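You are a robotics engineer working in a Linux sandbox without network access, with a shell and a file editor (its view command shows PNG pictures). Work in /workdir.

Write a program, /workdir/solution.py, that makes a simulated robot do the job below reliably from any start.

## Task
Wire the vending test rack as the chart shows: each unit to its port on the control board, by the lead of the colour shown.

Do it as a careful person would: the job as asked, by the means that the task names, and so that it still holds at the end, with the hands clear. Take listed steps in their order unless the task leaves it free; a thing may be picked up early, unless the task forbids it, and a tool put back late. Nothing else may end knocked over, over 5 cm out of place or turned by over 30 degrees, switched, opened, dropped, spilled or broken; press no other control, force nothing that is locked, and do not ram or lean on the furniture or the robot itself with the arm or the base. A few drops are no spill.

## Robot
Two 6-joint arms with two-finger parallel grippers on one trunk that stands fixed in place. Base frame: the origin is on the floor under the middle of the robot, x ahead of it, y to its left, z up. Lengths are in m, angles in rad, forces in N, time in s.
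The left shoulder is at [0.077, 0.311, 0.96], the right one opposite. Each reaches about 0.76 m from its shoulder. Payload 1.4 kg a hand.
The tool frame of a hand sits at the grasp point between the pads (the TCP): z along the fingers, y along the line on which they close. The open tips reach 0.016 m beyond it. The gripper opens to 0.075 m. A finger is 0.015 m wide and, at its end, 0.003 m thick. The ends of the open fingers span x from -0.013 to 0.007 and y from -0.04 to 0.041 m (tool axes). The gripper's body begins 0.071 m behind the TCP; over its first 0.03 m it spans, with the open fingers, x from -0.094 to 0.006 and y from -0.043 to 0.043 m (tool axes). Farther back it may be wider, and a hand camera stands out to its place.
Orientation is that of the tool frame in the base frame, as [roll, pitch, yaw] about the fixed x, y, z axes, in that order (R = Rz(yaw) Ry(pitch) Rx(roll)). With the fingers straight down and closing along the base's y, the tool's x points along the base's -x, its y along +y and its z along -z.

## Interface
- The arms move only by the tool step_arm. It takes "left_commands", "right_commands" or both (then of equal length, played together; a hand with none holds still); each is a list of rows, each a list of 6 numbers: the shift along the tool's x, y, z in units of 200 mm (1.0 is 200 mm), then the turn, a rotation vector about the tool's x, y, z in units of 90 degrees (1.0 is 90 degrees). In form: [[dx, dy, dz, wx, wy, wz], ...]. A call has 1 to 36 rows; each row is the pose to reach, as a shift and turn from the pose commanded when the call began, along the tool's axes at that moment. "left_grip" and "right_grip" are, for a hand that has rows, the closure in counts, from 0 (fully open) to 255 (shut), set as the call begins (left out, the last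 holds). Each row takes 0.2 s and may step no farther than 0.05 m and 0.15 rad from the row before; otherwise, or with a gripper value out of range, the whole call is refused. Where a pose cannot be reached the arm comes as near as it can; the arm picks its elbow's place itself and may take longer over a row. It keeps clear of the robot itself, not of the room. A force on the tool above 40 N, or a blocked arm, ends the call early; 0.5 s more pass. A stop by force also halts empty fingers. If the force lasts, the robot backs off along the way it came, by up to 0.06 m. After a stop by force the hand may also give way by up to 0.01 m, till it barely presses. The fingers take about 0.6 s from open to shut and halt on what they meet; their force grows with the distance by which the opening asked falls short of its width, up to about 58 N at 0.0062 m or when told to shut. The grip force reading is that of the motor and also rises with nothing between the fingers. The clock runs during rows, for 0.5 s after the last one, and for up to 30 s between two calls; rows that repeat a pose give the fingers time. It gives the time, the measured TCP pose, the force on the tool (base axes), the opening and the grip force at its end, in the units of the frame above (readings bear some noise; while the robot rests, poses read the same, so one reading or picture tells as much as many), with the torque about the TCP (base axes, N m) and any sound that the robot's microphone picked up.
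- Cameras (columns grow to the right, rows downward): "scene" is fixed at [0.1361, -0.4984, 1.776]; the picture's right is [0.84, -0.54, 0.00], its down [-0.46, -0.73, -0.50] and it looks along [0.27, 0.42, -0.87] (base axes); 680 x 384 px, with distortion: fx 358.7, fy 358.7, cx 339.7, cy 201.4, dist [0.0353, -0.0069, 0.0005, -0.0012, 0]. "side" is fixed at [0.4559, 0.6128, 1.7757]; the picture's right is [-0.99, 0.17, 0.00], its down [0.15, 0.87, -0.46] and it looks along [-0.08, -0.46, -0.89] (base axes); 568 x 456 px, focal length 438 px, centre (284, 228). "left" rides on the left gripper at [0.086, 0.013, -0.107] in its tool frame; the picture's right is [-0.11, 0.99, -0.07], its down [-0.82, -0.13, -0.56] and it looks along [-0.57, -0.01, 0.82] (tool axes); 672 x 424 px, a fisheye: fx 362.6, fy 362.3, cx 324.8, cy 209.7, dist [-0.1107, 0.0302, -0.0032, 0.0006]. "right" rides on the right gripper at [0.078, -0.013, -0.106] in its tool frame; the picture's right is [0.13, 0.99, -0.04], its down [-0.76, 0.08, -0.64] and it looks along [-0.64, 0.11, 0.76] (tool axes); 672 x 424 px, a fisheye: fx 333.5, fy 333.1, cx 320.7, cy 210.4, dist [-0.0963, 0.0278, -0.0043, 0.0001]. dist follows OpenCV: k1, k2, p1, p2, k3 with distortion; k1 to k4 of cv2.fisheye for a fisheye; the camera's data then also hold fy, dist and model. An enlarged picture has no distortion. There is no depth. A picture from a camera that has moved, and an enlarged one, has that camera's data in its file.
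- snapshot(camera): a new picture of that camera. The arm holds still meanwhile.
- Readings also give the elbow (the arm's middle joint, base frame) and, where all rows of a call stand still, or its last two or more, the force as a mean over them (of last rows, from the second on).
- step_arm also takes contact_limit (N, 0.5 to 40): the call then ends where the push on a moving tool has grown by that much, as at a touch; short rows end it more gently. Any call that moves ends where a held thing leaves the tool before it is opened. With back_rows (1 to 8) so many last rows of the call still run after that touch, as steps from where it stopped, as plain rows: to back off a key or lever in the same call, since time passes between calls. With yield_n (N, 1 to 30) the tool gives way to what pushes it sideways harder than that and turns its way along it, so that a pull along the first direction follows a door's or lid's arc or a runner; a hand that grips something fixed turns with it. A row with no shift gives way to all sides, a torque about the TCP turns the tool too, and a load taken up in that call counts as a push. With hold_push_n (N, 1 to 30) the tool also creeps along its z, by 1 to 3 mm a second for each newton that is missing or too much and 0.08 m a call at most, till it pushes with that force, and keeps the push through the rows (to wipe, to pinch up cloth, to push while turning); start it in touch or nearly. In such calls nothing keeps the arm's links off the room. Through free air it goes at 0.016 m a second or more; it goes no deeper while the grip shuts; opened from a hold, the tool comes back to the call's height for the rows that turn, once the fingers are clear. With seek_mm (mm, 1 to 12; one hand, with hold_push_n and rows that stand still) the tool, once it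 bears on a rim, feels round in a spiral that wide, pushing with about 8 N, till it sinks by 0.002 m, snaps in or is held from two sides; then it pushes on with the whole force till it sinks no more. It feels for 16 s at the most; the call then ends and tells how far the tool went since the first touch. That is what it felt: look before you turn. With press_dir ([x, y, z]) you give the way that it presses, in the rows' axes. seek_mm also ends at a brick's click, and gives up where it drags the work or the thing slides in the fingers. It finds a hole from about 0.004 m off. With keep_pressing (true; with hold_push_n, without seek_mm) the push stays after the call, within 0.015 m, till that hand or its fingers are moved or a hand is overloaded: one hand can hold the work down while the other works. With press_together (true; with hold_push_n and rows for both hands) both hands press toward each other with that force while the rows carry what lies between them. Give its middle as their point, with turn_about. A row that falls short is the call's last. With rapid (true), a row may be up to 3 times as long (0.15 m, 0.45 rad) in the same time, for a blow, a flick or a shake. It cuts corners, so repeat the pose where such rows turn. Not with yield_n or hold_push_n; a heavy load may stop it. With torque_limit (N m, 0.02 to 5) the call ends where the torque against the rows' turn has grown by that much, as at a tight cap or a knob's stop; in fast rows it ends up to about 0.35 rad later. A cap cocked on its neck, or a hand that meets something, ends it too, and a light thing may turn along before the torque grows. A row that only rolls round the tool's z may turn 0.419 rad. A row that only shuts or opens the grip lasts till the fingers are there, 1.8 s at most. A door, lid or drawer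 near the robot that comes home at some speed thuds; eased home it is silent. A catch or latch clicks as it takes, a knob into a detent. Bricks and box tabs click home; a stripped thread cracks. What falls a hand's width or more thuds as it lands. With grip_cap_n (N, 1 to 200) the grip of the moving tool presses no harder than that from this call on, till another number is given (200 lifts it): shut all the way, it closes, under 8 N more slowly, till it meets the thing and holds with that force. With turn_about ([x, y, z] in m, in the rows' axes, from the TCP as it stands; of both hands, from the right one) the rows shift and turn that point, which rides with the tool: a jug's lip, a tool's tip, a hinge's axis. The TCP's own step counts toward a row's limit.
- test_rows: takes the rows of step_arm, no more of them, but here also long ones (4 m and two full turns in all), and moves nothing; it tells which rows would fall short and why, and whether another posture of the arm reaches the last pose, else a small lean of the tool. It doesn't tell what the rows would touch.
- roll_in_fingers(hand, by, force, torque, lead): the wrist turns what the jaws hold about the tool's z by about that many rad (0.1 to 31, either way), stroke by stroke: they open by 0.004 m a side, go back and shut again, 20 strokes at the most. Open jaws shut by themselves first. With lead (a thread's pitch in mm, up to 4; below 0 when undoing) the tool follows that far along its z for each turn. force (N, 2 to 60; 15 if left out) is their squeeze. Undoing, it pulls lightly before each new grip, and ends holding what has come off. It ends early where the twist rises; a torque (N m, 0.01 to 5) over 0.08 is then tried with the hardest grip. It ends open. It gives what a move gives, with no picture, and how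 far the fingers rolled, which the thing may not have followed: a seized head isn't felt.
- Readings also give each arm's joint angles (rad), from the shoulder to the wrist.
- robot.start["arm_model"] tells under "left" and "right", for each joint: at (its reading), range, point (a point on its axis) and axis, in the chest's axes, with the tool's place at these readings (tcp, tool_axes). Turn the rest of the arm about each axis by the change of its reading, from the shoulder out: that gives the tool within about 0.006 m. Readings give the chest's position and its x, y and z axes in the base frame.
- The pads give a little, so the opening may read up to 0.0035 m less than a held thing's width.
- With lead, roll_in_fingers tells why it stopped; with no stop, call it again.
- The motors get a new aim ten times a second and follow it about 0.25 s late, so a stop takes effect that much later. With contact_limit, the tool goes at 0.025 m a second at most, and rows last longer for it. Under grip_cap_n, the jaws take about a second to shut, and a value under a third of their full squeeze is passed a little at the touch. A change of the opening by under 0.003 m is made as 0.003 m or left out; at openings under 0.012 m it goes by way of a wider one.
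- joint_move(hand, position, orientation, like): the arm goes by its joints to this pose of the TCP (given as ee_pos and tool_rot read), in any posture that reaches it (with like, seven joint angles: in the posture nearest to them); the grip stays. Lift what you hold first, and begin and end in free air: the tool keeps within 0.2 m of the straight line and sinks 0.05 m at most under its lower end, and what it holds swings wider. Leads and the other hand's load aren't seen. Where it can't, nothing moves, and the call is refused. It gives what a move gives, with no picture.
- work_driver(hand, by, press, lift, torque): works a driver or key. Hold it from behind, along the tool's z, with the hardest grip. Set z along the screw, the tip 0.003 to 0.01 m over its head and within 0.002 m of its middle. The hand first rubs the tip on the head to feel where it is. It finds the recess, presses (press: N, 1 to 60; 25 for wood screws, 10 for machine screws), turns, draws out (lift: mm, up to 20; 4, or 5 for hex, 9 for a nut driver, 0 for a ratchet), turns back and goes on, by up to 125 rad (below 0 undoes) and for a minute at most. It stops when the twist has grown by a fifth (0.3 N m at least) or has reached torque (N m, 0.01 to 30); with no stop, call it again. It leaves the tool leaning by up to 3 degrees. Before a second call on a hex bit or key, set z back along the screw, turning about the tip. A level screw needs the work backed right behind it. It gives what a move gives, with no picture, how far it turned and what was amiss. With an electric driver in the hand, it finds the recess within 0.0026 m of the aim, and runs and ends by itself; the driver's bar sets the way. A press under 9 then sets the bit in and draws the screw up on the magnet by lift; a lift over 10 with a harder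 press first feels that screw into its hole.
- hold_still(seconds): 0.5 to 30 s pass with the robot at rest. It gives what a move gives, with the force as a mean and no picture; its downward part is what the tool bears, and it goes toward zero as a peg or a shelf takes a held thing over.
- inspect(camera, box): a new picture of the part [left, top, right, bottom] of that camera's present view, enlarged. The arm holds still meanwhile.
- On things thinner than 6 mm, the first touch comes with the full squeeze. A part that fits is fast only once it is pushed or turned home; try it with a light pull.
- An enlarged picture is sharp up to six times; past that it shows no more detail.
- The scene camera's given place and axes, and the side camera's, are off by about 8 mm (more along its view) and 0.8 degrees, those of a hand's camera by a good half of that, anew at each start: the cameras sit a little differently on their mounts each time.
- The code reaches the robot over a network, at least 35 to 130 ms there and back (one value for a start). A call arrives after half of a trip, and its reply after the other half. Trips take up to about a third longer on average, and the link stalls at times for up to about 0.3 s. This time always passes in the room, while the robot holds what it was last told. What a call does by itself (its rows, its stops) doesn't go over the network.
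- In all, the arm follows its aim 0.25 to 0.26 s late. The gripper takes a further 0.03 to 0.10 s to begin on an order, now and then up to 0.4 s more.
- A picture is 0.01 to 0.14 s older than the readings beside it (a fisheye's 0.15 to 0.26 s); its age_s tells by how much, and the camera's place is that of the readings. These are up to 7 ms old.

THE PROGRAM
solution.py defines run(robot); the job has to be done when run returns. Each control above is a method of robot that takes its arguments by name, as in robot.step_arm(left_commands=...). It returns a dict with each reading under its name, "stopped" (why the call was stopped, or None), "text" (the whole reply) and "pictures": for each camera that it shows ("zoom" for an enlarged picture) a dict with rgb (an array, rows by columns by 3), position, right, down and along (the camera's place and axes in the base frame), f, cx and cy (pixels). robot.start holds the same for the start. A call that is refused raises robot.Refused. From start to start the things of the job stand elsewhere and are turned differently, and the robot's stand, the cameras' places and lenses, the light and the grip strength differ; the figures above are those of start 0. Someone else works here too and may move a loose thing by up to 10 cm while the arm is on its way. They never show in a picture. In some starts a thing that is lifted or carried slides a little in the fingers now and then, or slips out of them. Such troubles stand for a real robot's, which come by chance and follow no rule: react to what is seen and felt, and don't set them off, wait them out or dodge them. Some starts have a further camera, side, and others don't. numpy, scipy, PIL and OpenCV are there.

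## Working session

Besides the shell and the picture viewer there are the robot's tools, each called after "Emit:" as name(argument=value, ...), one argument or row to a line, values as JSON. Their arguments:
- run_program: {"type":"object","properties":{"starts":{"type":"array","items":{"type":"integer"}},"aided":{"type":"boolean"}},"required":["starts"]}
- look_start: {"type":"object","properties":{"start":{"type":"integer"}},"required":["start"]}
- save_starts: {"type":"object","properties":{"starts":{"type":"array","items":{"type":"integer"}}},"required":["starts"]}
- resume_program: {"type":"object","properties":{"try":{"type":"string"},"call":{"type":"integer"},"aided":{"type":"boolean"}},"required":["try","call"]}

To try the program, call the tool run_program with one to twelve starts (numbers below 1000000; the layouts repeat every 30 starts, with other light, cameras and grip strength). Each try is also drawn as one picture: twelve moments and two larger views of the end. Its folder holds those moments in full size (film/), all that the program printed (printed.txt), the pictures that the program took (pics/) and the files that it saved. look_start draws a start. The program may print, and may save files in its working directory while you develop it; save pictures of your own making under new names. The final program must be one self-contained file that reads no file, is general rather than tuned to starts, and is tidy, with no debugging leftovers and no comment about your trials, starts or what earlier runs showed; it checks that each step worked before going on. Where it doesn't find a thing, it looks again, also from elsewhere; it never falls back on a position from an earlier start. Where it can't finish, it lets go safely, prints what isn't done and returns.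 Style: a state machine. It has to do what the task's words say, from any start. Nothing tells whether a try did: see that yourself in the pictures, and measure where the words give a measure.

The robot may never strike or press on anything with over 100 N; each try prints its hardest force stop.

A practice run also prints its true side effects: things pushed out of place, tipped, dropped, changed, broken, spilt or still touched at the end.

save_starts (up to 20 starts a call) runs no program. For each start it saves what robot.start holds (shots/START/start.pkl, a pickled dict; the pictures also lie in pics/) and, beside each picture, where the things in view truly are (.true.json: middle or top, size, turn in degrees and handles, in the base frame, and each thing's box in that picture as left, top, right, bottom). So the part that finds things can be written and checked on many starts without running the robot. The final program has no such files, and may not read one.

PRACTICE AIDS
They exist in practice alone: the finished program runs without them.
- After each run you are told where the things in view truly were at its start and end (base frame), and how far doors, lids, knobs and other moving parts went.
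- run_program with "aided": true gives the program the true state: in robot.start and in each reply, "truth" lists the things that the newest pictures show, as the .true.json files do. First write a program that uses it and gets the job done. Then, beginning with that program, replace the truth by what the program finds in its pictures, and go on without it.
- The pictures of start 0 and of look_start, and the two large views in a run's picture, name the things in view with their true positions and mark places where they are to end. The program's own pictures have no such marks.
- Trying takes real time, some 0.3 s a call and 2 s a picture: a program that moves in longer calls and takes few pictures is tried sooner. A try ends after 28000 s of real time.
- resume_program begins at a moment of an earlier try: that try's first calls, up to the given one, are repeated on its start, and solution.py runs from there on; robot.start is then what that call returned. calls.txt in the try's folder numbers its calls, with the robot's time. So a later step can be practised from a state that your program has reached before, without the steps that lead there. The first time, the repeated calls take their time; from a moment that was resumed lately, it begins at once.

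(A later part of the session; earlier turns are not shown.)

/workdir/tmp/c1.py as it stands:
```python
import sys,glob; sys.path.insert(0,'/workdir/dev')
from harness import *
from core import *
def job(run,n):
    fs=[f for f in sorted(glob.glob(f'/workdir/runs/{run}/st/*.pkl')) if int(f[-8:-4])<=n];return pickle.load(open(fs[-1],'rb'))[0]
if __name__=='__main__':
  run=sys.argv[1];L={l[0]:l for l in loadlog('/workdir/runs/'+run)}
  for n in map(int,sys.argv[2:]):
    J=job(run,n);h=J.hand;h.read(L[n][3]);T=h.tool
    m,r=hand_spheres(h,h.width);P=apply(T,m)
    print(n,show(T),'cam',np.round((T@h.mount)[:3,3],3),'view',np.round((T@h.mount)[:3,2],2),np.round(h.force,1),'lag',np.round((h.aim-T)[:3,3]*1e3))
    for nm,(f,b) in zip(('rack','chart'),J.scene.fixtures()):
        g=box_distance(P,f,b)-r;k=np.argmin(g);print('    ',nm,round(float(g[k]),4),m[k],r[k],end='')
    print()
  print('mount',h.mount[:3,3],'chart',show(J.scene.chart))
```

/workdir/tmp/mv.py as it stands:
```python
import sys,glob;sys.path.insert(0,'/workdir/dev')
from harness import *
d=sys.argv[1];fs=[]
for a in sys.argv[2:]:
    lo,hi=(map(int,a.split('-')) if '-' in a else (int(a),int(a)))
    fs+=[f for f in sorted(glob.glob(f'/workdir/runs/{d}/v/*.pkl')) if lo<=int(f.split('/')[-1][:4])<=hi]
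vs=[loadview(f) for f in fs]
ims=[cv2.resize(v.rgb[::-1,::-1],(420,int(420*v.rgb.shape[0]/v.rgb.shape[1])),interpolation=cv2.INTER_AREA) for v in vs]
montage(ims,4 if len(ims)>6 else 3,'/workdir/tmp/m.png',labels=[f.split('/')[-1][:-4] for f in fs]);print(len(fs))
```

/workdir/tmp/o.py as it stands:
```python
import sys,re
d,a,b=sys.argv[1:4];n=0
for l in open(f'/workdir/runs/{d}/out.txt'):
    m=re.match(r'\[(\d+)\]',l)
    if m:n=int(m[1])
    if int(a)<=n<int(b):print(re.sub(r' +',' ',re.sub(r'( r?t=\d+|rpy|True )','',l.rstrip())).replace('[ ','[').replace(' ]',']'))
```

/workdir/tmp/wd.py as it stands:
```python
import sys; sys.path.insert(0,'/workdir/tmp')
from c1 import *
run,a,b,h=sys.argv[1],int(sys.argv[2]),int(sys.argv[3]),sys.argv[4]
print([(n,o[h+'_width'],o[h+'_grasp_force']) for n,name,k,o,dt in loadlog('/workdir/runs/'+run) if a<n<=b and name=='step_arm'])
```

```bash
cd /workdir && python tmp/o.py 040_start66 343 436 | uniq | cut -c1-190; python tmp/o.py 040_start66 547 580 | uniq | cut -c1-190; python tmp/wd.py 040_start66 359 383 right | tail -30; python tmp/mv.py 040_start66 349-359 549-553
```

```text
[343] FREE white None
[343] PUT_BACK white None ([145. -286. 7.] [0. 3. -19.], [99. -355. 64.] [-0. 6. 3.])
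[347] CHOOSE_LEAD white None ([145. -286. 7.] [0. 3. -19.], [117. -360. 11.] [0. -17. -2.])
[347] LOCATE white None
[349] PLAN_DRAG white None
 plan_grasp (twist [0. 0. 28.] hold [-10.3 0. 11.] [180. 40. 180.] open 0.034 plug [-35.7 -284. 3.5] [0. 0. -63.5], [20. -400. 12.] [0. 0. -31.7])
[359] DRAG white None ([145. -286. 7.] [0. 3. -19.], [117. -360. 11.] [0. -17. -2.])
 settle [0.9 0.5 -0.2]
[363] WITHDRAW white None
[365] CHOOSE_LEAD white None ([145. -286. 7.] [0. 2. -19.], [117. -359. 11.] [0. -18. -1.])
[365] LOCATE white None
[367] PLAN_DRAG white None
 plan_grasp (twist [0. 0. 0.] hold [-10.3 0. 11.] [180. 40. 180.] open 0.034 plug [-35.7 -283. 3.5] [0. 0. -55.9], [20. -400. 12.] [0. 0. -28.])
[377] DRAG white None ([145. -286. 7.] [0. 2. -19.], [117. -359. 11.] [0. -18. -1.])
 settle False [162.1 -28.7 288.7]
[382] WITHDRAW white None
[384] CHOOSE_LEAD white None ([145. -286. 7.] [0. 2. -19.], [117. -359. 11.] [0. -18. -1.])
[384] LOCATE white None
 confirm ([285.1 -201.2 5.1] [-0.2 0.3 0.3], 0.35)
[391] PLAN_DRAG white None
 plan_grasp None
 plan_grasp (twist [0. 0. 28.] hold [-5.5 0. 13.7] [180. 20. 180.] open 0.025 plug [78.7 -349.2 3.5] [0. 0. -28.8], [20. -400. 12.] [0. 0. -14.4])
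[405] DRAG white None ([145. -286. 7.] [0. 2. -19.], [117. -359. 11.] [0. -18. -1.])
 settle False [45.9 37.4 239.6]
[410] WITHDRAW white None
[412] CHOOSE_LEAD white None ([145. -286. 7.] [0. 2. -19.], [117. -359. 11.] [0. -18. -1.])
[412] LOCATE white None
[415] PLAN_DRAG white None
 plan_grasp (twist [0. 0. 28.] hold [-10.3 0. 11.] [180. 40. 180.] open 0.034 plug [-18.8 -298.6 3.5] [0. 0. -30.7], [20. -400. 12.] [0. 0. -15.4])
[429] DRAG white None ([145. -286. 7.] [0. 2. -19.], [117. -359. 11.] [0. -18. -1.])
 settle False [149.5 -6.9 288.7]
[434] WITHDRAW white None
[547] CHOOSE_LEAD white None ([145. -286. 7.] [0. 2. -19.], [117. -359. 11.] [0. -18. -1.])
[547] LOCATE red None
[550] PLAN red None ([162. -429. 7.] [0. 0. -33.], [125. -488. 7.] [0. 0. -33.])
 plan_grasp (twist [0. 0. 0.] hold [-10.3 0. 11.] [180. 40. 180.] open 0.036 plug [168.4 -429.7 6.1] [-2.6 -2.1 -32.2], [-13. -15. 45.] [0. 0. 0.])
[550] PICK red D
 confirm ([166.6 -430.3 7.1] [1.7 -1.7 -32.2], 0.90)
 settle False [-65.5 102.5 194.2]
[556] WITHDRAW red D
[558] CHOOSE_LEAD red D ([162. -429. 7.] [0. 0. -33.], [125. -488. 7.] [0. 0. -33.])
[558] LOCATE red D
[561] PLAN red D ([162. -429. 7.] [0. 0. -33.], [125. -488. 7.] [0. 0. -33.])
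 plan_grasp (twist [0. 0. 24.] hold [-10.3 0. 11.] [180. 40. 180.] open 0.036 plug [170.4 -430.4 6.2] [0.1 -2.7 -32.4], [-13. -15. 45.] [0. 0. 0.])
[561] PICK red D
 confirm ([167.7 -428.3 5.7] [0.5 -1.9 -32.1], 0.93)
 settle False [-60.6 83.3 207.]
[567] WITHDRAW red D
[569] CHOOSE_LEAD red D ([162. -429. 7.] [0. 0. -33.], [125. -488. 7.] [0. 0. -33.])
[569] LOCATE red D
[572] PLAN red D ([162. -429. 7.] [0. 0. -33.], [125. -488. 7.] [0. 0. -33.])
 plan_grasp (twist [13. 0. 0.] hold [-10.3 0. 11.] [180. 40. 180.] open 0.036 plug [168.2 -428.1 4.4] [7.6 -1.5 -32.3], [-13. -15. 45.] [0. 0. 0.])
[572] PICK red D
 confirm ([168.3 -430.2 4.4] [-1.8 -2.4 -32.6], 0.93)
 settle False [-67.3 42. 224.]
[578] WITHDRAW red D
[(360, 0.034, 0.0), (361, 0.034, 0.1), (362, 0.0341, 0.8), (363, 0.0, 42.6), (364, 0.014, 0.0), (365, 0.014, 0.1), (366, 0.075, 0.0), (368, 0.075, 0.1), (370, 0.075, 0.1), (372, 0.075, 0.0), (374, 0.075, 0.1), (376, 0.075, 0.0), (378, 0.0344, 0.0), (380, 0.0344, 0.1), (381, 0.0344, 0.1), (382, 0.0344, 0.1), (383, 0.0484, 0.0)]
8
```

View /workdir/tmp/m.png

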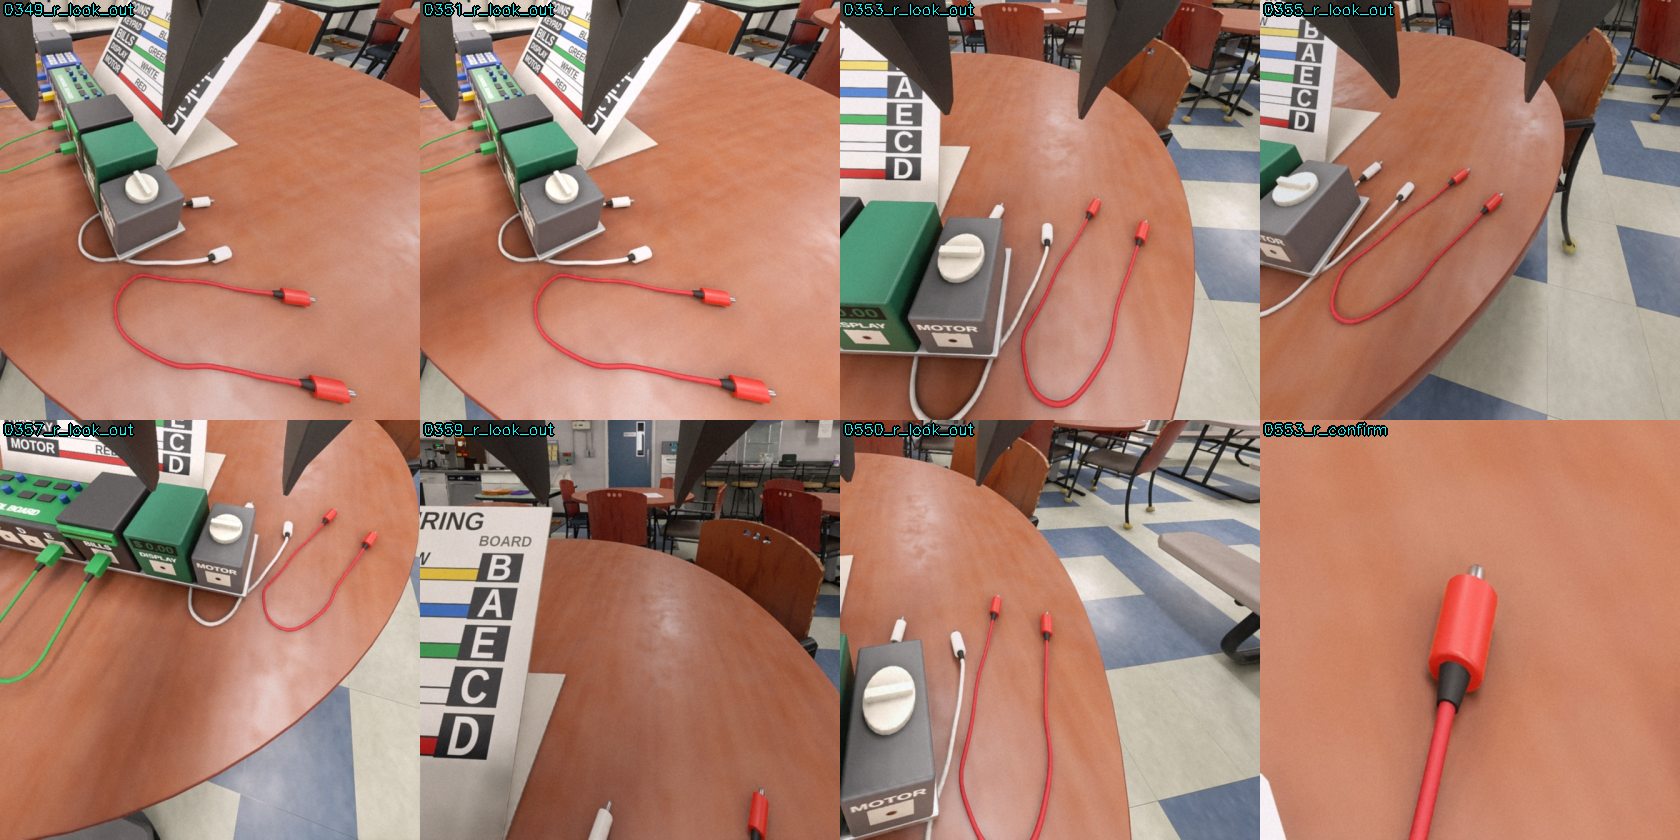

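```bash
cd /workdir && wc -l dev/p*.py && cat dev/p8_job.py
```

```text
  174 dev/p1_geom.py
  147 dev/p2_rack.py
   98 dev/p3_chart.py
  241 dev/p4_plug.py
  271 dev/p5_arm.py
   79 dev/p6_scene.py
  191 dev/p7_hand.py
  487 dev/p8_job.py
 1688 total
# ---------------------------------------------------------------------------------------------- the job

# Poses of the left hand as (x, y, z, heading, lean); the right hand mirrors them.
FIRST_SIGHTS = ((0.38, 0.1, 0.94, 0, 28), (0.3, 0.15, 0.97, -10, 35), (0.44, 0.1, 0.97, -15, 30))
RACK_SIGHTS = ((-0.1, 0, 0.13, 0, 38), (-0.09, 0.13, 0.12, -10, 38), (-0.1, 0.28, 0.17, -30, 25),
               (0.04, 0.44, 0.16, 0, 15), (0.02, 0.42, 0.16, 0, 15), (-0.09, 0.14, 0.24, -5, 15))
CHART_SIGHTS = ((-0.07, 0.03, 0.32, 0, 55), (-0.1, 0.12, 0.36, -10, 50), (-0.04, -0.03, 0.34, -5, 45))
LOOKOUTS = (((-0.06, 0.15, 0.25, 0, 5), (-0.1, 0.13, 0)), ((0.04, 0.33, 0.25, 0, 25), (0.15, 0.36, 0)),
            ((0.04, 0.48, 0.25, -10, 25), (0.1, 0.46, 0)), ((-0.03, 0.3, 0.24, -10, 12), (-0.07, 0.29, 0)),
            ((0.1, 0.33, 0.26, -65, 20), (0.15, 0.29, 0)), ((-0.05, 0.03, 0.2, -20, 20), (-0.09, 0.03, 0)),
            ((0.2, 0.3, 0.36, 0, 25), (0.38, 0.3, 0)))
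SOCKET_SIGHTS = ((-0.035, 0, 0.13, 32), (-0.03, 0.04, 0.16, 20), (-0.045, -0.04, 0.12, 36))
SEARCH = 0.0015 * np.array([(0, 0), (0, 0), (0, 1), (0, -1), (1, 0), (-1, 0)])
EASY_REACH = 0.59
FLEX = 0.00022
HOME_WITHIN = 0.0026
PICKS_PER_LEAD = 16
TIPPINGS_PER_LEAD = 8


class Lead:
    def __init__(self, unit_name, colour, port):
        self.unit, self.colour, self.port = unit_name, colour, port
        self.shape = ROUND if port in ROUND_SOCKETS else FLAT
        self.span = SOCKETS[unit_name] - SOCKETS[port]
        self.picks, self.tippings, self.caught = 0, 0, False


class Job:
    """The state machine. Each state does one step, checks it and returns the next state."""

    def __init__(self, robot):
        self.scene = Scene()
        self.hands = [Hand(robot, name, self.scene) for name in ("left", "right")]
        self.hands[1].partner, self.hands[0].partner = self.hands
        self.hand = self.hands[0]
        self.leads = []
        self.lead = self.socket = self.grasp = self.goal = None
        self.misses, self.ways_to_tip = 0, []
        self.latched, self.standing_out, self.reviewed = set(), set(), set()
        self.repushes = dict.fromkeys(SOCKETS, 0)

    def use(self, hand):
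        hand.partner.park()
        self.hand = hand
        return hand

    def own_hand(self):
        return self.hands[SOCKETS[self.lead.unit] < 0]

    def inserter(self, socket):
        """The hand on the lead's side, unless it would have to stretch to this socket and the other is nearer."""
        own, place = self.own_hand(), seat(socket)[:3, 3]
        return own if own.stretch(place) < max(EASY_REACH, own.partner.stretch(place)) else own.partner

    def picker(self):
        """The hand that is to insert the lead's next plug if that lies ready for it, else the lead's own."""
        for plug, socket in self.pairs()[:1]:
            if in_front(plug) and self.inserter(socket).stretch(plug[:3, 3]) < EASY_REACH:
                return self.inserter(socket)
        return self.own_hand()

    def open_sockets(self, lead):
        return [socket for socket in (lead.port, lead.unit) if socket not in self.scene.filled]

    def sight_rack(self, hand=None):
        """Places the hand against the rack anew. If the rack was moved, all else is moved in its frame."""
        hand = hand or self.hand
        rack = track_rack(hand.look(np.array([0, np.clip(hand.tool[1, 3], -0.22, 0.21), SOCKET_HEIGHT]), 0.75))
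        if rack is None:
            rack = find_rack(hand.picture([0, -0.2], 1.0))
        if rack is None:
            return False
        before = hand.base, hand.tool
        hand.anchor(rack)
        if norm((hand.tool - before[1])[:3, 3]) > 0.015:
            change = hand.base @ inv(before[0])
            self.scene.carry_over(change)
            hand.partner.base = change @ hand.partner.base
        return True

    def calibrate(self):
        """Finds the rack with each hand, and from several sights of it how the arm and its camera truly stand."""
        for hand in self.hands:
            self.use(hand)
            sights, views = [], []
            for group in (FIRST_SIGHTS, RACK_SIGHTS):
                for sight in group:
                    hand.move(hand.mirrored(*sight), rest=1)
                    views.append(hand.picture([0, -0.2], 1.0))
                    rack = find_rack(views[-1])
                    if rack is not None:
                        sights.append((hand.angles, inv(rack) @ views[-1].camera))
                    if sights and group is FIRST_SIGHTS:
                        break
                if group is RACK_SIGHTS:
                    hand.centre_camera(views)
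                if not sights or not hand.calibrate(sights):
                    return self.finish
        return self.study_chart

    def study_chart(self):
        for hand, sight in itertools.product(self.hands[::-1], CHART_SIGHTS):
            self.use(hand).travel(hand.mirrored(*sight))
            view = hand.look(np.array([0.2, 0, 0.12]), 0.8)
            self.scene.chart = find_chart(view)
            rows = None if self.scene.chart is None else read_chart(view, self.scene.chart)
            if rows:
                self.leads = sorted((Lead(*row) for row in rows), key=lambda lead: abs(lead.span))
                return self.survey
        return self.finish

    def look_out(self, lookout):
        self.hand.travel(self.hand.mirrored(*lookout[0]), width=OPEN)
        return self.hand.look(np.multiply(lookout[1], [1, self.hand.side, 1]), 0.85)

    def survey(self):
        views = []
        for hand in self.hands[::-1]:
            self.use(hand)
            views += [self.look_out(lookout) for lookout in LOOKOUTS[:3]]
        self.scene.table_middle[:2], self.scene.table_radius = find_table(views)
        for lead in self.leads:
            found = [hit for view in views for hit in find_plugs(view, lead.colour, lead.shape, self.scene.hidden)]
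            self.scene.loose[lead.colour] = [plug for plug, sureness in distinct(found)[:2] if sureness > SURE]
        return self.choose_lead

    def choose_lead(self):
        """Goes on with the first lead that is not done. When none is left, every plug gets a last look."""
        for self.lead in self.leads:
            if self.open_sockets(self.lead) and self.lead.picks < PICKS_PER_LEAD:
                self.lead.picks += 1
                self.use(self.picker())
                return self.locate
        for self.socket in sorted(self.scene.filled - self.reviewed, key=SOCKETS.get):
            self.lead = next(lead for lead in self.leads if self.socket in (lead.port, lead.unit))
            self.use(self.inserter(self.socket))
            self.reviewed.add(self.socket)
            return self.check
        return self.finish

    def lookouts_near(self, plugs):
        middle = np.mean([plug[:3, 3] for plug in plugs], 0) * [1, self.hand.side, 1]
        return sorted(LOOKOUTS, key=lambda lookout: norm(middle - lookout[1]))

    def locate(self):
        """Finds the lead's loose plugs, looking first where they were last."""
        hand, lead, scene = self.hand, self.lead, self.scene
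        wanted, found = len(self.open_sockets(lead)), []
        for lookout in self.lookouts_near(scene.loose[lead.colour] or [seat(lead.unit)]):
            for hit in find_plugs(self.look_out(lookout), lead.colour, lead.shape, scene.hidden)[:4]:
                if len(found) < wanted and len(distinct(found + [hit])) > len(found):
                    hit = hit if hit[1] > SURE + 0.1 else hand.confirm(lead, hit[0])
                    found = distinct(found + [hit]) if hit[1] > SURE else found
            if len(found) == wanted:
                break
        scene.loose[lead.colour] = [plug for plug, _ in found]
        if not found:
            lead.picks += 4
            return self.choose_lead
        return self.plan_drag if lead.caught else self.plan

    def pairs(self):
        """The loose plugs, each with the socket that leaves the cable uncrossed, in the order of work."""
        lead, plugs, sockets = self.lead, self.scene.loose[self.lead.colour], self.open_sockets(self.lead)
        if len(plugs) < len(sockets) and all(map(in_front, plugs)):
            return [(plug, min(sockets, key=lambda socket: abs(SOCKETS[socket] - plug[1, 3]))) for plug in plugs]
        leftward = np.cross(UP, sum(plug[:3, 0] for plug in plugs))
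        pairs = list(zip(sorted(plugs, key=lambda plug: np.sign(lead.span) * plug[:3, 3] @ leftward), sockets))
        short_of_unit = sum(plug[1, 3] - SOCKETS[socket] for plug, socket in pairs) * lead.span < 0
        return pairs[::-1] if short_of_unit and all(map(in_front, plugs)) else pairs

    def plan(self):
        """Picks the plug to take next and where it goes: to a socket if it can, else to a better place."""
        hand, lead, pairs = self.hand, self.lead, self.pairs()
        trials = [(plug, socket, (40, 43, 37), (0, -12, 12, -24, 24), [seat(socket)])
                  for plug, socket in pairs[:1] if self.inserter(socket) is hand]
        for turn, (plug, socket) in itertools.product((0, 180), pairs):
            y = SOCKETS[socket] if in_front(plug) else hand.side * (0.245 if socket == lead.port else 0.315)
            outward = np.sign(lead.span) * (1 if socket == lead.unit else -1)
            unwound = wrap(heading_of(plug) - outward) + outward
            heading = wrap(unwound / 2 + np.pi) if turn else hand.side * 0.25 * (not in_front(plug))
            yaws = turn + np.array([0, -12, 12, -24, 24, -35, 35, -45, 45])
            goals = [level([-0.07, y + short, PLUG_HEIGHT], heading) for short in (0, 0.07 * hand.side)]
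            trials.append((plug, None, (30, 20, 40, 10, 47, 0, -10), yaws, goals))
        for plug, self.socket, leans, yaws, goals in trials:
            planned = hand.plan_grasp(plug, lead.shape.width, self.scene.others(plug), leans, yaws, goals)
            if planned:
                self.grasp, self.goal = planned
                return self.pick
        return self.plan_drag

    def plan_drag(self):
        """Picks a place to grip the cable: near a plug that cannot be grasped, or near the corner that holds it."""
        hand, lead, scene = self.hand, self.lead, self.scene
        views = [self.look_out(lookout) for lookout in self.lookouts_near(scene.loose[lead.colour])[:5]]
        cables = [trace_cable(views, lead.colour, plug, scene.hidden) for plug in scene.loose[lead.colour]]
        spots = [(cable, index) for index in range(4, 48, 2) for cable in cables if index + 2 < len(cable)]
        if lead.caught:
            spots.sort(key=lambda spot: norm(spot[0][spot[1]] - [-0.04, 0.29 * hand.side, 0]))
        for yaws, (cable, index) in itertools.product(((0, -15, 15, -28, 28), (-40, 40, -55, 55)), spots):
            point, along = cable[index] + 0.0015 * UP, cable[index - 2] - cable[index + 2]
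            heading = wrap(2 * np.arctan2(along[1], along[0])) / 2
            if in_front(pose(cable[0])):
                place = point + [-0.1 - cable[0, 0], -0.02 * hand.side, 0.01]
            else:
                nearer = max(0.06, hand.stretch(cable[0]) - 0.57)
                place = [max(0.02, point[0] - nearer), hand.side * np.clip(abs(point[1]), 0.4, 0.45), 0.012]
            planned = hand.plan_grasp(level(point, heading), 0.012, scene.others(None), (20, 30, 40, 46), yaws,
                                      [level(place, heading / 2)], tilts=[0])
            if planned:
                self.grasp, self.goal = planned
                return self.drag
        lead.picks += 3
        lead.caught = False
        return self.choose_lead

    def drag(self):
        """Draws the lead into the open by its cable."""
        hand, grasp = self.hand, self.grasp
        hand.travel(shifted(grasp.tool(), 0.03 * UP), width=grasp.opening)
        if not hand.settle(shifted(grasp.tool(), 0.004 * UP), 0.005):
            return self.withdraw
        hand.drive([hand.loaded(shifted(grasp.tool(), -0.003 * UP), grasp.plug[:3, 3], -2 * UP)] * 2)
        hand.grip(0)
        if self.lead.caught and hand.width < 0.0001:
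            return self.withdraw
        self.lead.caught = False
        self.ways_to_tip = [1, -1, 1] if grasp.plug[0, 3] < 0.03 else [-1, 1, -1]
        lifted, end = shifted(grasp.tool(), 0.02 * UP), shifted(self.goal @ grasp.hold, 0.015 * UP)
        follows = hand.pull(lifted, hand.within_reach(shifted(lifted, 0.8 * (end - lifted)[1, 3] * LEFT)), end)
        return self.set_aside if follows else self.free

    def set_aside(self):
        self.hand.move(self.goal @ self.grasp.hold, step=0.015)
        self.hand.let_go(0.05 * UP)
        return self.choose_lead

    def pick(self):
        """Comes down on the plug in stages, looking where it lies each time, and grips it."""
        hand, lead, grasp = self.hand, self.lead, self.grasp
        rest = [plug for plug in self.scene.loose[lead.colour] if plug is not grasp.plug]
        hand.travel(shifted(grasp.tool(), 0.045 * UP), width=grasp.opening)
        for height, reach, within in ((0.018, 0.015, 0.01), (0, 0.006, 0.0022)):
            plug, sureness = hand.confirm(lead, grasp.plug, reach)
            if sureness > LIKELY and plug[:3, 0] @ grasp.plug[:3, 0] < 0:
                self.scene.loose[lead.colour] = rest + [plug]
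                lead.picks += 1
                return self.plan if sureness > SURE and lead.picks < PICKS_PER_LEAD else self.withdraw
            if sureness > (LIKELY if norm((plug - grasp.plug)[:2, 3]) < reach / 2 else SURE + 0.05):
                hand.refit(grasp, plug)
            elif height and not hand.failed_near(grasp.plug):
                return self.withdraw
            if height and not hand.solve([grasp.tool()], 0)[1][0]:
                return self.plan_drag
            if not hand.settle(shifted(grasp.tool(), height * UP), within):
                return self.withdraw
        hand.grip(0)
        hand.hold = grasp.hold
        if not hand.has_plug(lead.shape):
            return self.withdraw
        hand.move(shifted(hand.aim, 0.03 * UP - 0.008 * hand.held[:3, 0]), step=0.015)
        self.scene.loose[lead.colour] = rest
        is_outer = any(hand.side * (grasp.plug - other)[1, 3] > 0 for other in rest)
        self.misses, self.ways_to_tip = 0, [-1] if is_outer and not lead.tippings else [-1, 1, -1]
        return self.carry if in_front(grasp.plug) or len(self.open_sockets(lead)) == 1 else self.hoist

    def withdraw(self):
        """Gives up a grasp, so that another is tried next."""
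        self.hand.failed_grasps.append(self.grasp.tool())
        self.hand.let_go(0.05 * UP)
        return self.choose_lead

    def hoist(self):
        """Lifts the lead till it hangs free."""
        hand, side = self.hand, self.hand.side
        x, y = hand.held[:2, 3] * [1, side]
        halfway = level([x - 0.03, side * (y + 0.02), 0.2], heading_of(hand.held) / 2) @ hold_at(40 * DEG)
        top = hand.aloft(min(x, 0.16), np.clip(y, 0.41, 0.46))
        return self.land if hand.pull(shifted(hand.aim, 0.1 * UP), hand.within_reach(halfway), top) else self.free

    def land(self):
        """Takes the hanging lead round the rack's end and lands its other plug in front."""
        hand, y = self.hand, 0.24 if self.socket else 0.28
        if not hand.has_plug(self.lead.shape):
            return self.recover
        lowered = hand.within_reach(pose([-0.06, hand.side * y, 0.24]) @ hold_at(40 * DEG))
        if (hand.move(hand.aloft(0.06, 0.41), hand.aloft(-0.02, 0.37), hand.aloft(-0.02, y), step=0.02, rest=5)
                or hand.move(lowered, step=0.012)):
            return self.recover
        self.scene.loose[self.lead.colour] = []
        return self.carry

    def free(self):
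        """The cable is caught under the rack: the other hand tips the rack while this one draws the lead out."""
        hand, lead, side, by_cable = self.hand, self.lead, self.hand.side, self.hand.hold is None
        if not self.ways_to_tip or lead.tippings >= TIPPINGS_PER_LEAD or not (by_cable or hand.has_plug(lead.shape)):
            return self.put_back
        slack = shifted(self.grasp.tool(), [-0.005, 0, 0.015 if by_cable else 0.035])
        if len(self.ways_to_tip) < 3 and lead.tippings:
            slack[:2, 3] = np.clip(slack[0, 3] - 0.03, 0.03, 0.1), 0.38 * side
        hand.travel(slack, step=0.02)
        if lead.tippings:
            self.sight_rack(hand.partner)
        lead.tippings += 1
        hand.partner.tip_rack(self.ways_to_tip.pop())
        hand.pull(hand.within_reach(pose([min(slack[0, 3], 0.2), 0.47 * side, slack[2, 3]], slack[:3, :3])))
        length = norm(hand.tool[:3, 3] - [0.1, 0.3 * side, 0])
        rising = [np.clip(slack[0, 3], 0.05, 0.13), (0.3 + 0.6 * length) * side, max(0.8 * length, 0.06)]
        free = hand.pull(hand.within_reach(pose(rising, slack[:3, :3])), hand.aloft(0.13, 0.43))
        hand.partner.lower_rack()
        if not free or not (by_cable or hand.has_plug(lead.shape)):
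            return self.free
        return self.set_aside if by_cable else self.land

    def put_back(self):
        hand = self.hand
        hand.travel(shifted(self.grasp.tool(), 0.03 * UP), step=0.02)
        hand.move(shifted(self.grasp.tool(), 0.003 * UP), step=0.015)
        hand.let_go(0.05 * UP)
        self.lead.picks += 1
        self.lead.caught = True
        return self.choose_lead

    def carry(self):
        hand, shape = self.hand, self.lead.shape
        offset = -(shape.nose + 0.012) * AHEAD if self.socket else 0.03 * UP
        hand.travel(shifted(self.goal, offset + 0.015 * (UP - AHEAD)) @ hand.hold, step=0.02)
        if not hand.has_plug(shape) or self.socket and not self.sight_rack():
            return self.recover
        hand.measure_hold(self.lead)
        hand.correct(shifted(self.goal, offset) @ hand.hold)
        return self.align if self.socket else self.lay_down

    def lay_down(self):
        hand = self.hand
        hand.correct(shifted(self.goal, 0.002 * UP) @ hand.hold)
        self.scene.loose[self.lead.colour].append(hand.held)
        hand.let_go(0.05 * UP)
        return self.choose_lead

    def recover(self):
        """Puts down what is left in the fingers, to take it anew."""
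        hand = self.hand
        hand.hold = hold_at(35 * DEG)
        self.socket, self.goal = None, pose([-0.07, np.clip(hand.tool[1, 3], -0.3, 0.3), PLUG_HEIGHT])
        hand.travel(shifted(self.goal, 0.03 * UP) @ hand.hold, step=0.02)
        return self.lay_down

    def align(self):
        """Brings the plug's tip just before the socket, a little to one side or another after a miss."""
        hand, shape = self.hand, self.lead.shape
        if self.misses >= len(SEARCH) or not hand.measure_hold(self.lead) or not hand.can_insert():
            return self.recover
        self.goal = shifted(seat(self.socket), np.r_[0, SEARCH[self.misses]] + 0.0006 * UP)
        for gap in (0.007, 0.004, 0.003, 0.0025, 0.002):
            hand.correct(shifted(self.goal, -(shape.nose + gap) * AHEAD) @ hand.hold)
            if hand.lag > 0.025 or not self.sight_rack():
                return self.recover
            if gap < 0.005 and norm((apply(hand.held, shape.tip) - self.goal[:3, 3])[1:]) < 0.0011:
                return self.enter
        return self.back_out

    def depth(self):
        """How far the held plug's nose is in its socket."""
        return apply(self.hand.held, self.lead.shape.tip)[0]

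    def press(self, force, sideways=0.0):
        along = self.hand.held[0, 3] - self.goal[0, 3] + 0.002 * (force > 0)
        return self.hand.press(shifted(self.goal, along * AHEAD), force, sideways)

    def enter(self):
        hand, shape = self.hand, self.lead.shape
        hand.snaps = 0
        hand.correct(shifted(self.goal, (0.002 - shape.nose) * AHEAD) @ hand.hold, step=0.003)
        for force in (3, 6, 9):
            self.press(force)
            if force > 3 and self.sight_rack() and self.depth() > 0.002:
                return self.push
        self.press(0)
        return self.back_out

    def back_out(self):
        hand = self.hand
        self.misses += 1
        for force in (-4, -8, -12):
            if self.depth() > 0.003:
                self.press(force)
        hand.move(shifted(self.goal, -(self.lead.shape.nose + 0.013) * AHEAD) @ hand.hold, rest=1)
        return self.align

    def push(self):
        """Pushes harder and harder, at last with a wiggle, till the plug snaps in or the rack gives way."""
        hand, nose = self.hand, self.lead.shape.nose
        for force in range(10, 25 if self.repushes[self.socket] > 1 else 23, 2):
            wiggle = 2 * (force > 14) * (-1) ** (force // 2)
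            if hand.snaps or self.press(force, wiggle) or self.depth() > nose + 0.003 + FLEX * force:
                break
        self.press(3)
        if hand.snaps:
            self.latched.add(self.socket)
        elif self.socket not in self.latched and self.sight_rack() and self.depth() < nose - 0.002:
            return self.back_out
        self.press(-2)
        self.press(0)
        hand.let_go([-0.015, 0, 0.04])
        return self.check

    def look_at_socket(self, lead, socket):
        """The pose of the plug in this socket, or None if none is seen there from any of three places."""
        hand = self.hand
        for x, y, z, lean in SOCKET_SIGHTS:
            hand.travel(hand.within_reach(pose([x, SOCKETS[socket] + y, z], tool_axes(0, lean * DEG))), rest=1)
            plug = hand.in_socket(lead, socket) if self.sight_rack() else None
            if plug is not None:
                return plug
        return None

    def check(self):
        """Looks whether the plug is home. One that stands out or has not snapped in is pushed again."""
        lead, socket = self.lead, self.socket
        plug = self.look_at_socket(lead, socket)
        self.scene.filled.discard(socket)
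        self.standing_out.discard(socket)
        if plug is None and socket in self.reviewed:
            self.latched.discard(socket)
            self.reviewed.discard(socket)
        if plug is not None:
            if plug[0, 3] < -BODY_HALF - HOME_WITHIN:
                self.standing_out.add(socket)
            if socket not in self.latched - self.standing_out and self.repushes[socket] < 3:
                self.repushes[socket] += 1
                self.grasp = Grasp(pose(plug[:3, 3]), np.eye(4), hold_at(40 * DEG), lead.shape.width + 0.013)
                return self.regrip
        if plug is not None or socket in self.latched:
            self.scene.filled.add(socket)
        return self.choose_lead

    def regrip(self):
        hand, grasp = self.hand, self.grasp
        hand.travel(shifted(grasp.tool(), [-0.012, 0, 0.03]), width=grasp.opening)
        for height in (0.012, 0, 0):
            if not self.sight_rack():
                return self.check
            hand.correct(shifted(grasp.tool(), height * UP))
        hand.grip(0)
        if not hand.has_plug(self.lead.shape):
            hand.let_go([-0.015, 0, 0.04])
            return self.check
        hand.hold, hand.snaps = inv(grasp.plug) @ hand.tool, 0
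        self.goal, self.misses = seat(self.socket), 0
        return self.push

    def give_up(self):
        """After a call that the robot has refused: sets the rack and a held plug down."""
        with contextlib.suppress(self.hand.robot.Refused):
            self.hand.partner.lower_rack()
            if self.hand.hold is not None:
                self.recover()()
        return self.finish

    def finish(self):
        for hand in self.hands:
            with contextlib.suppress(hand.robot.Refused):
                hand.park()
        if not self.leads:
            print("Nothing is wired: the rack or its chart could not be made out.")
        for lead in self.leads:
            for socket in (lead.port, lead.unit):
                if socket not in self.scene.filled - self.standing_out:
                    print(f"Not done: the {lead.colour} lead is not home in {socket}.")


def in_front(plug):
    return plug[0, 3] < -0.015 and abs(plug[1, 3]) < 0.34


def run(robot):
    job = Job(robot)
    state = job.calibrate
    while state:
        try:
            state = state()
        except robot.Refused as refusal:
            print(f"The robot refused a call: {refusal}")
            state = job.give_up
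```

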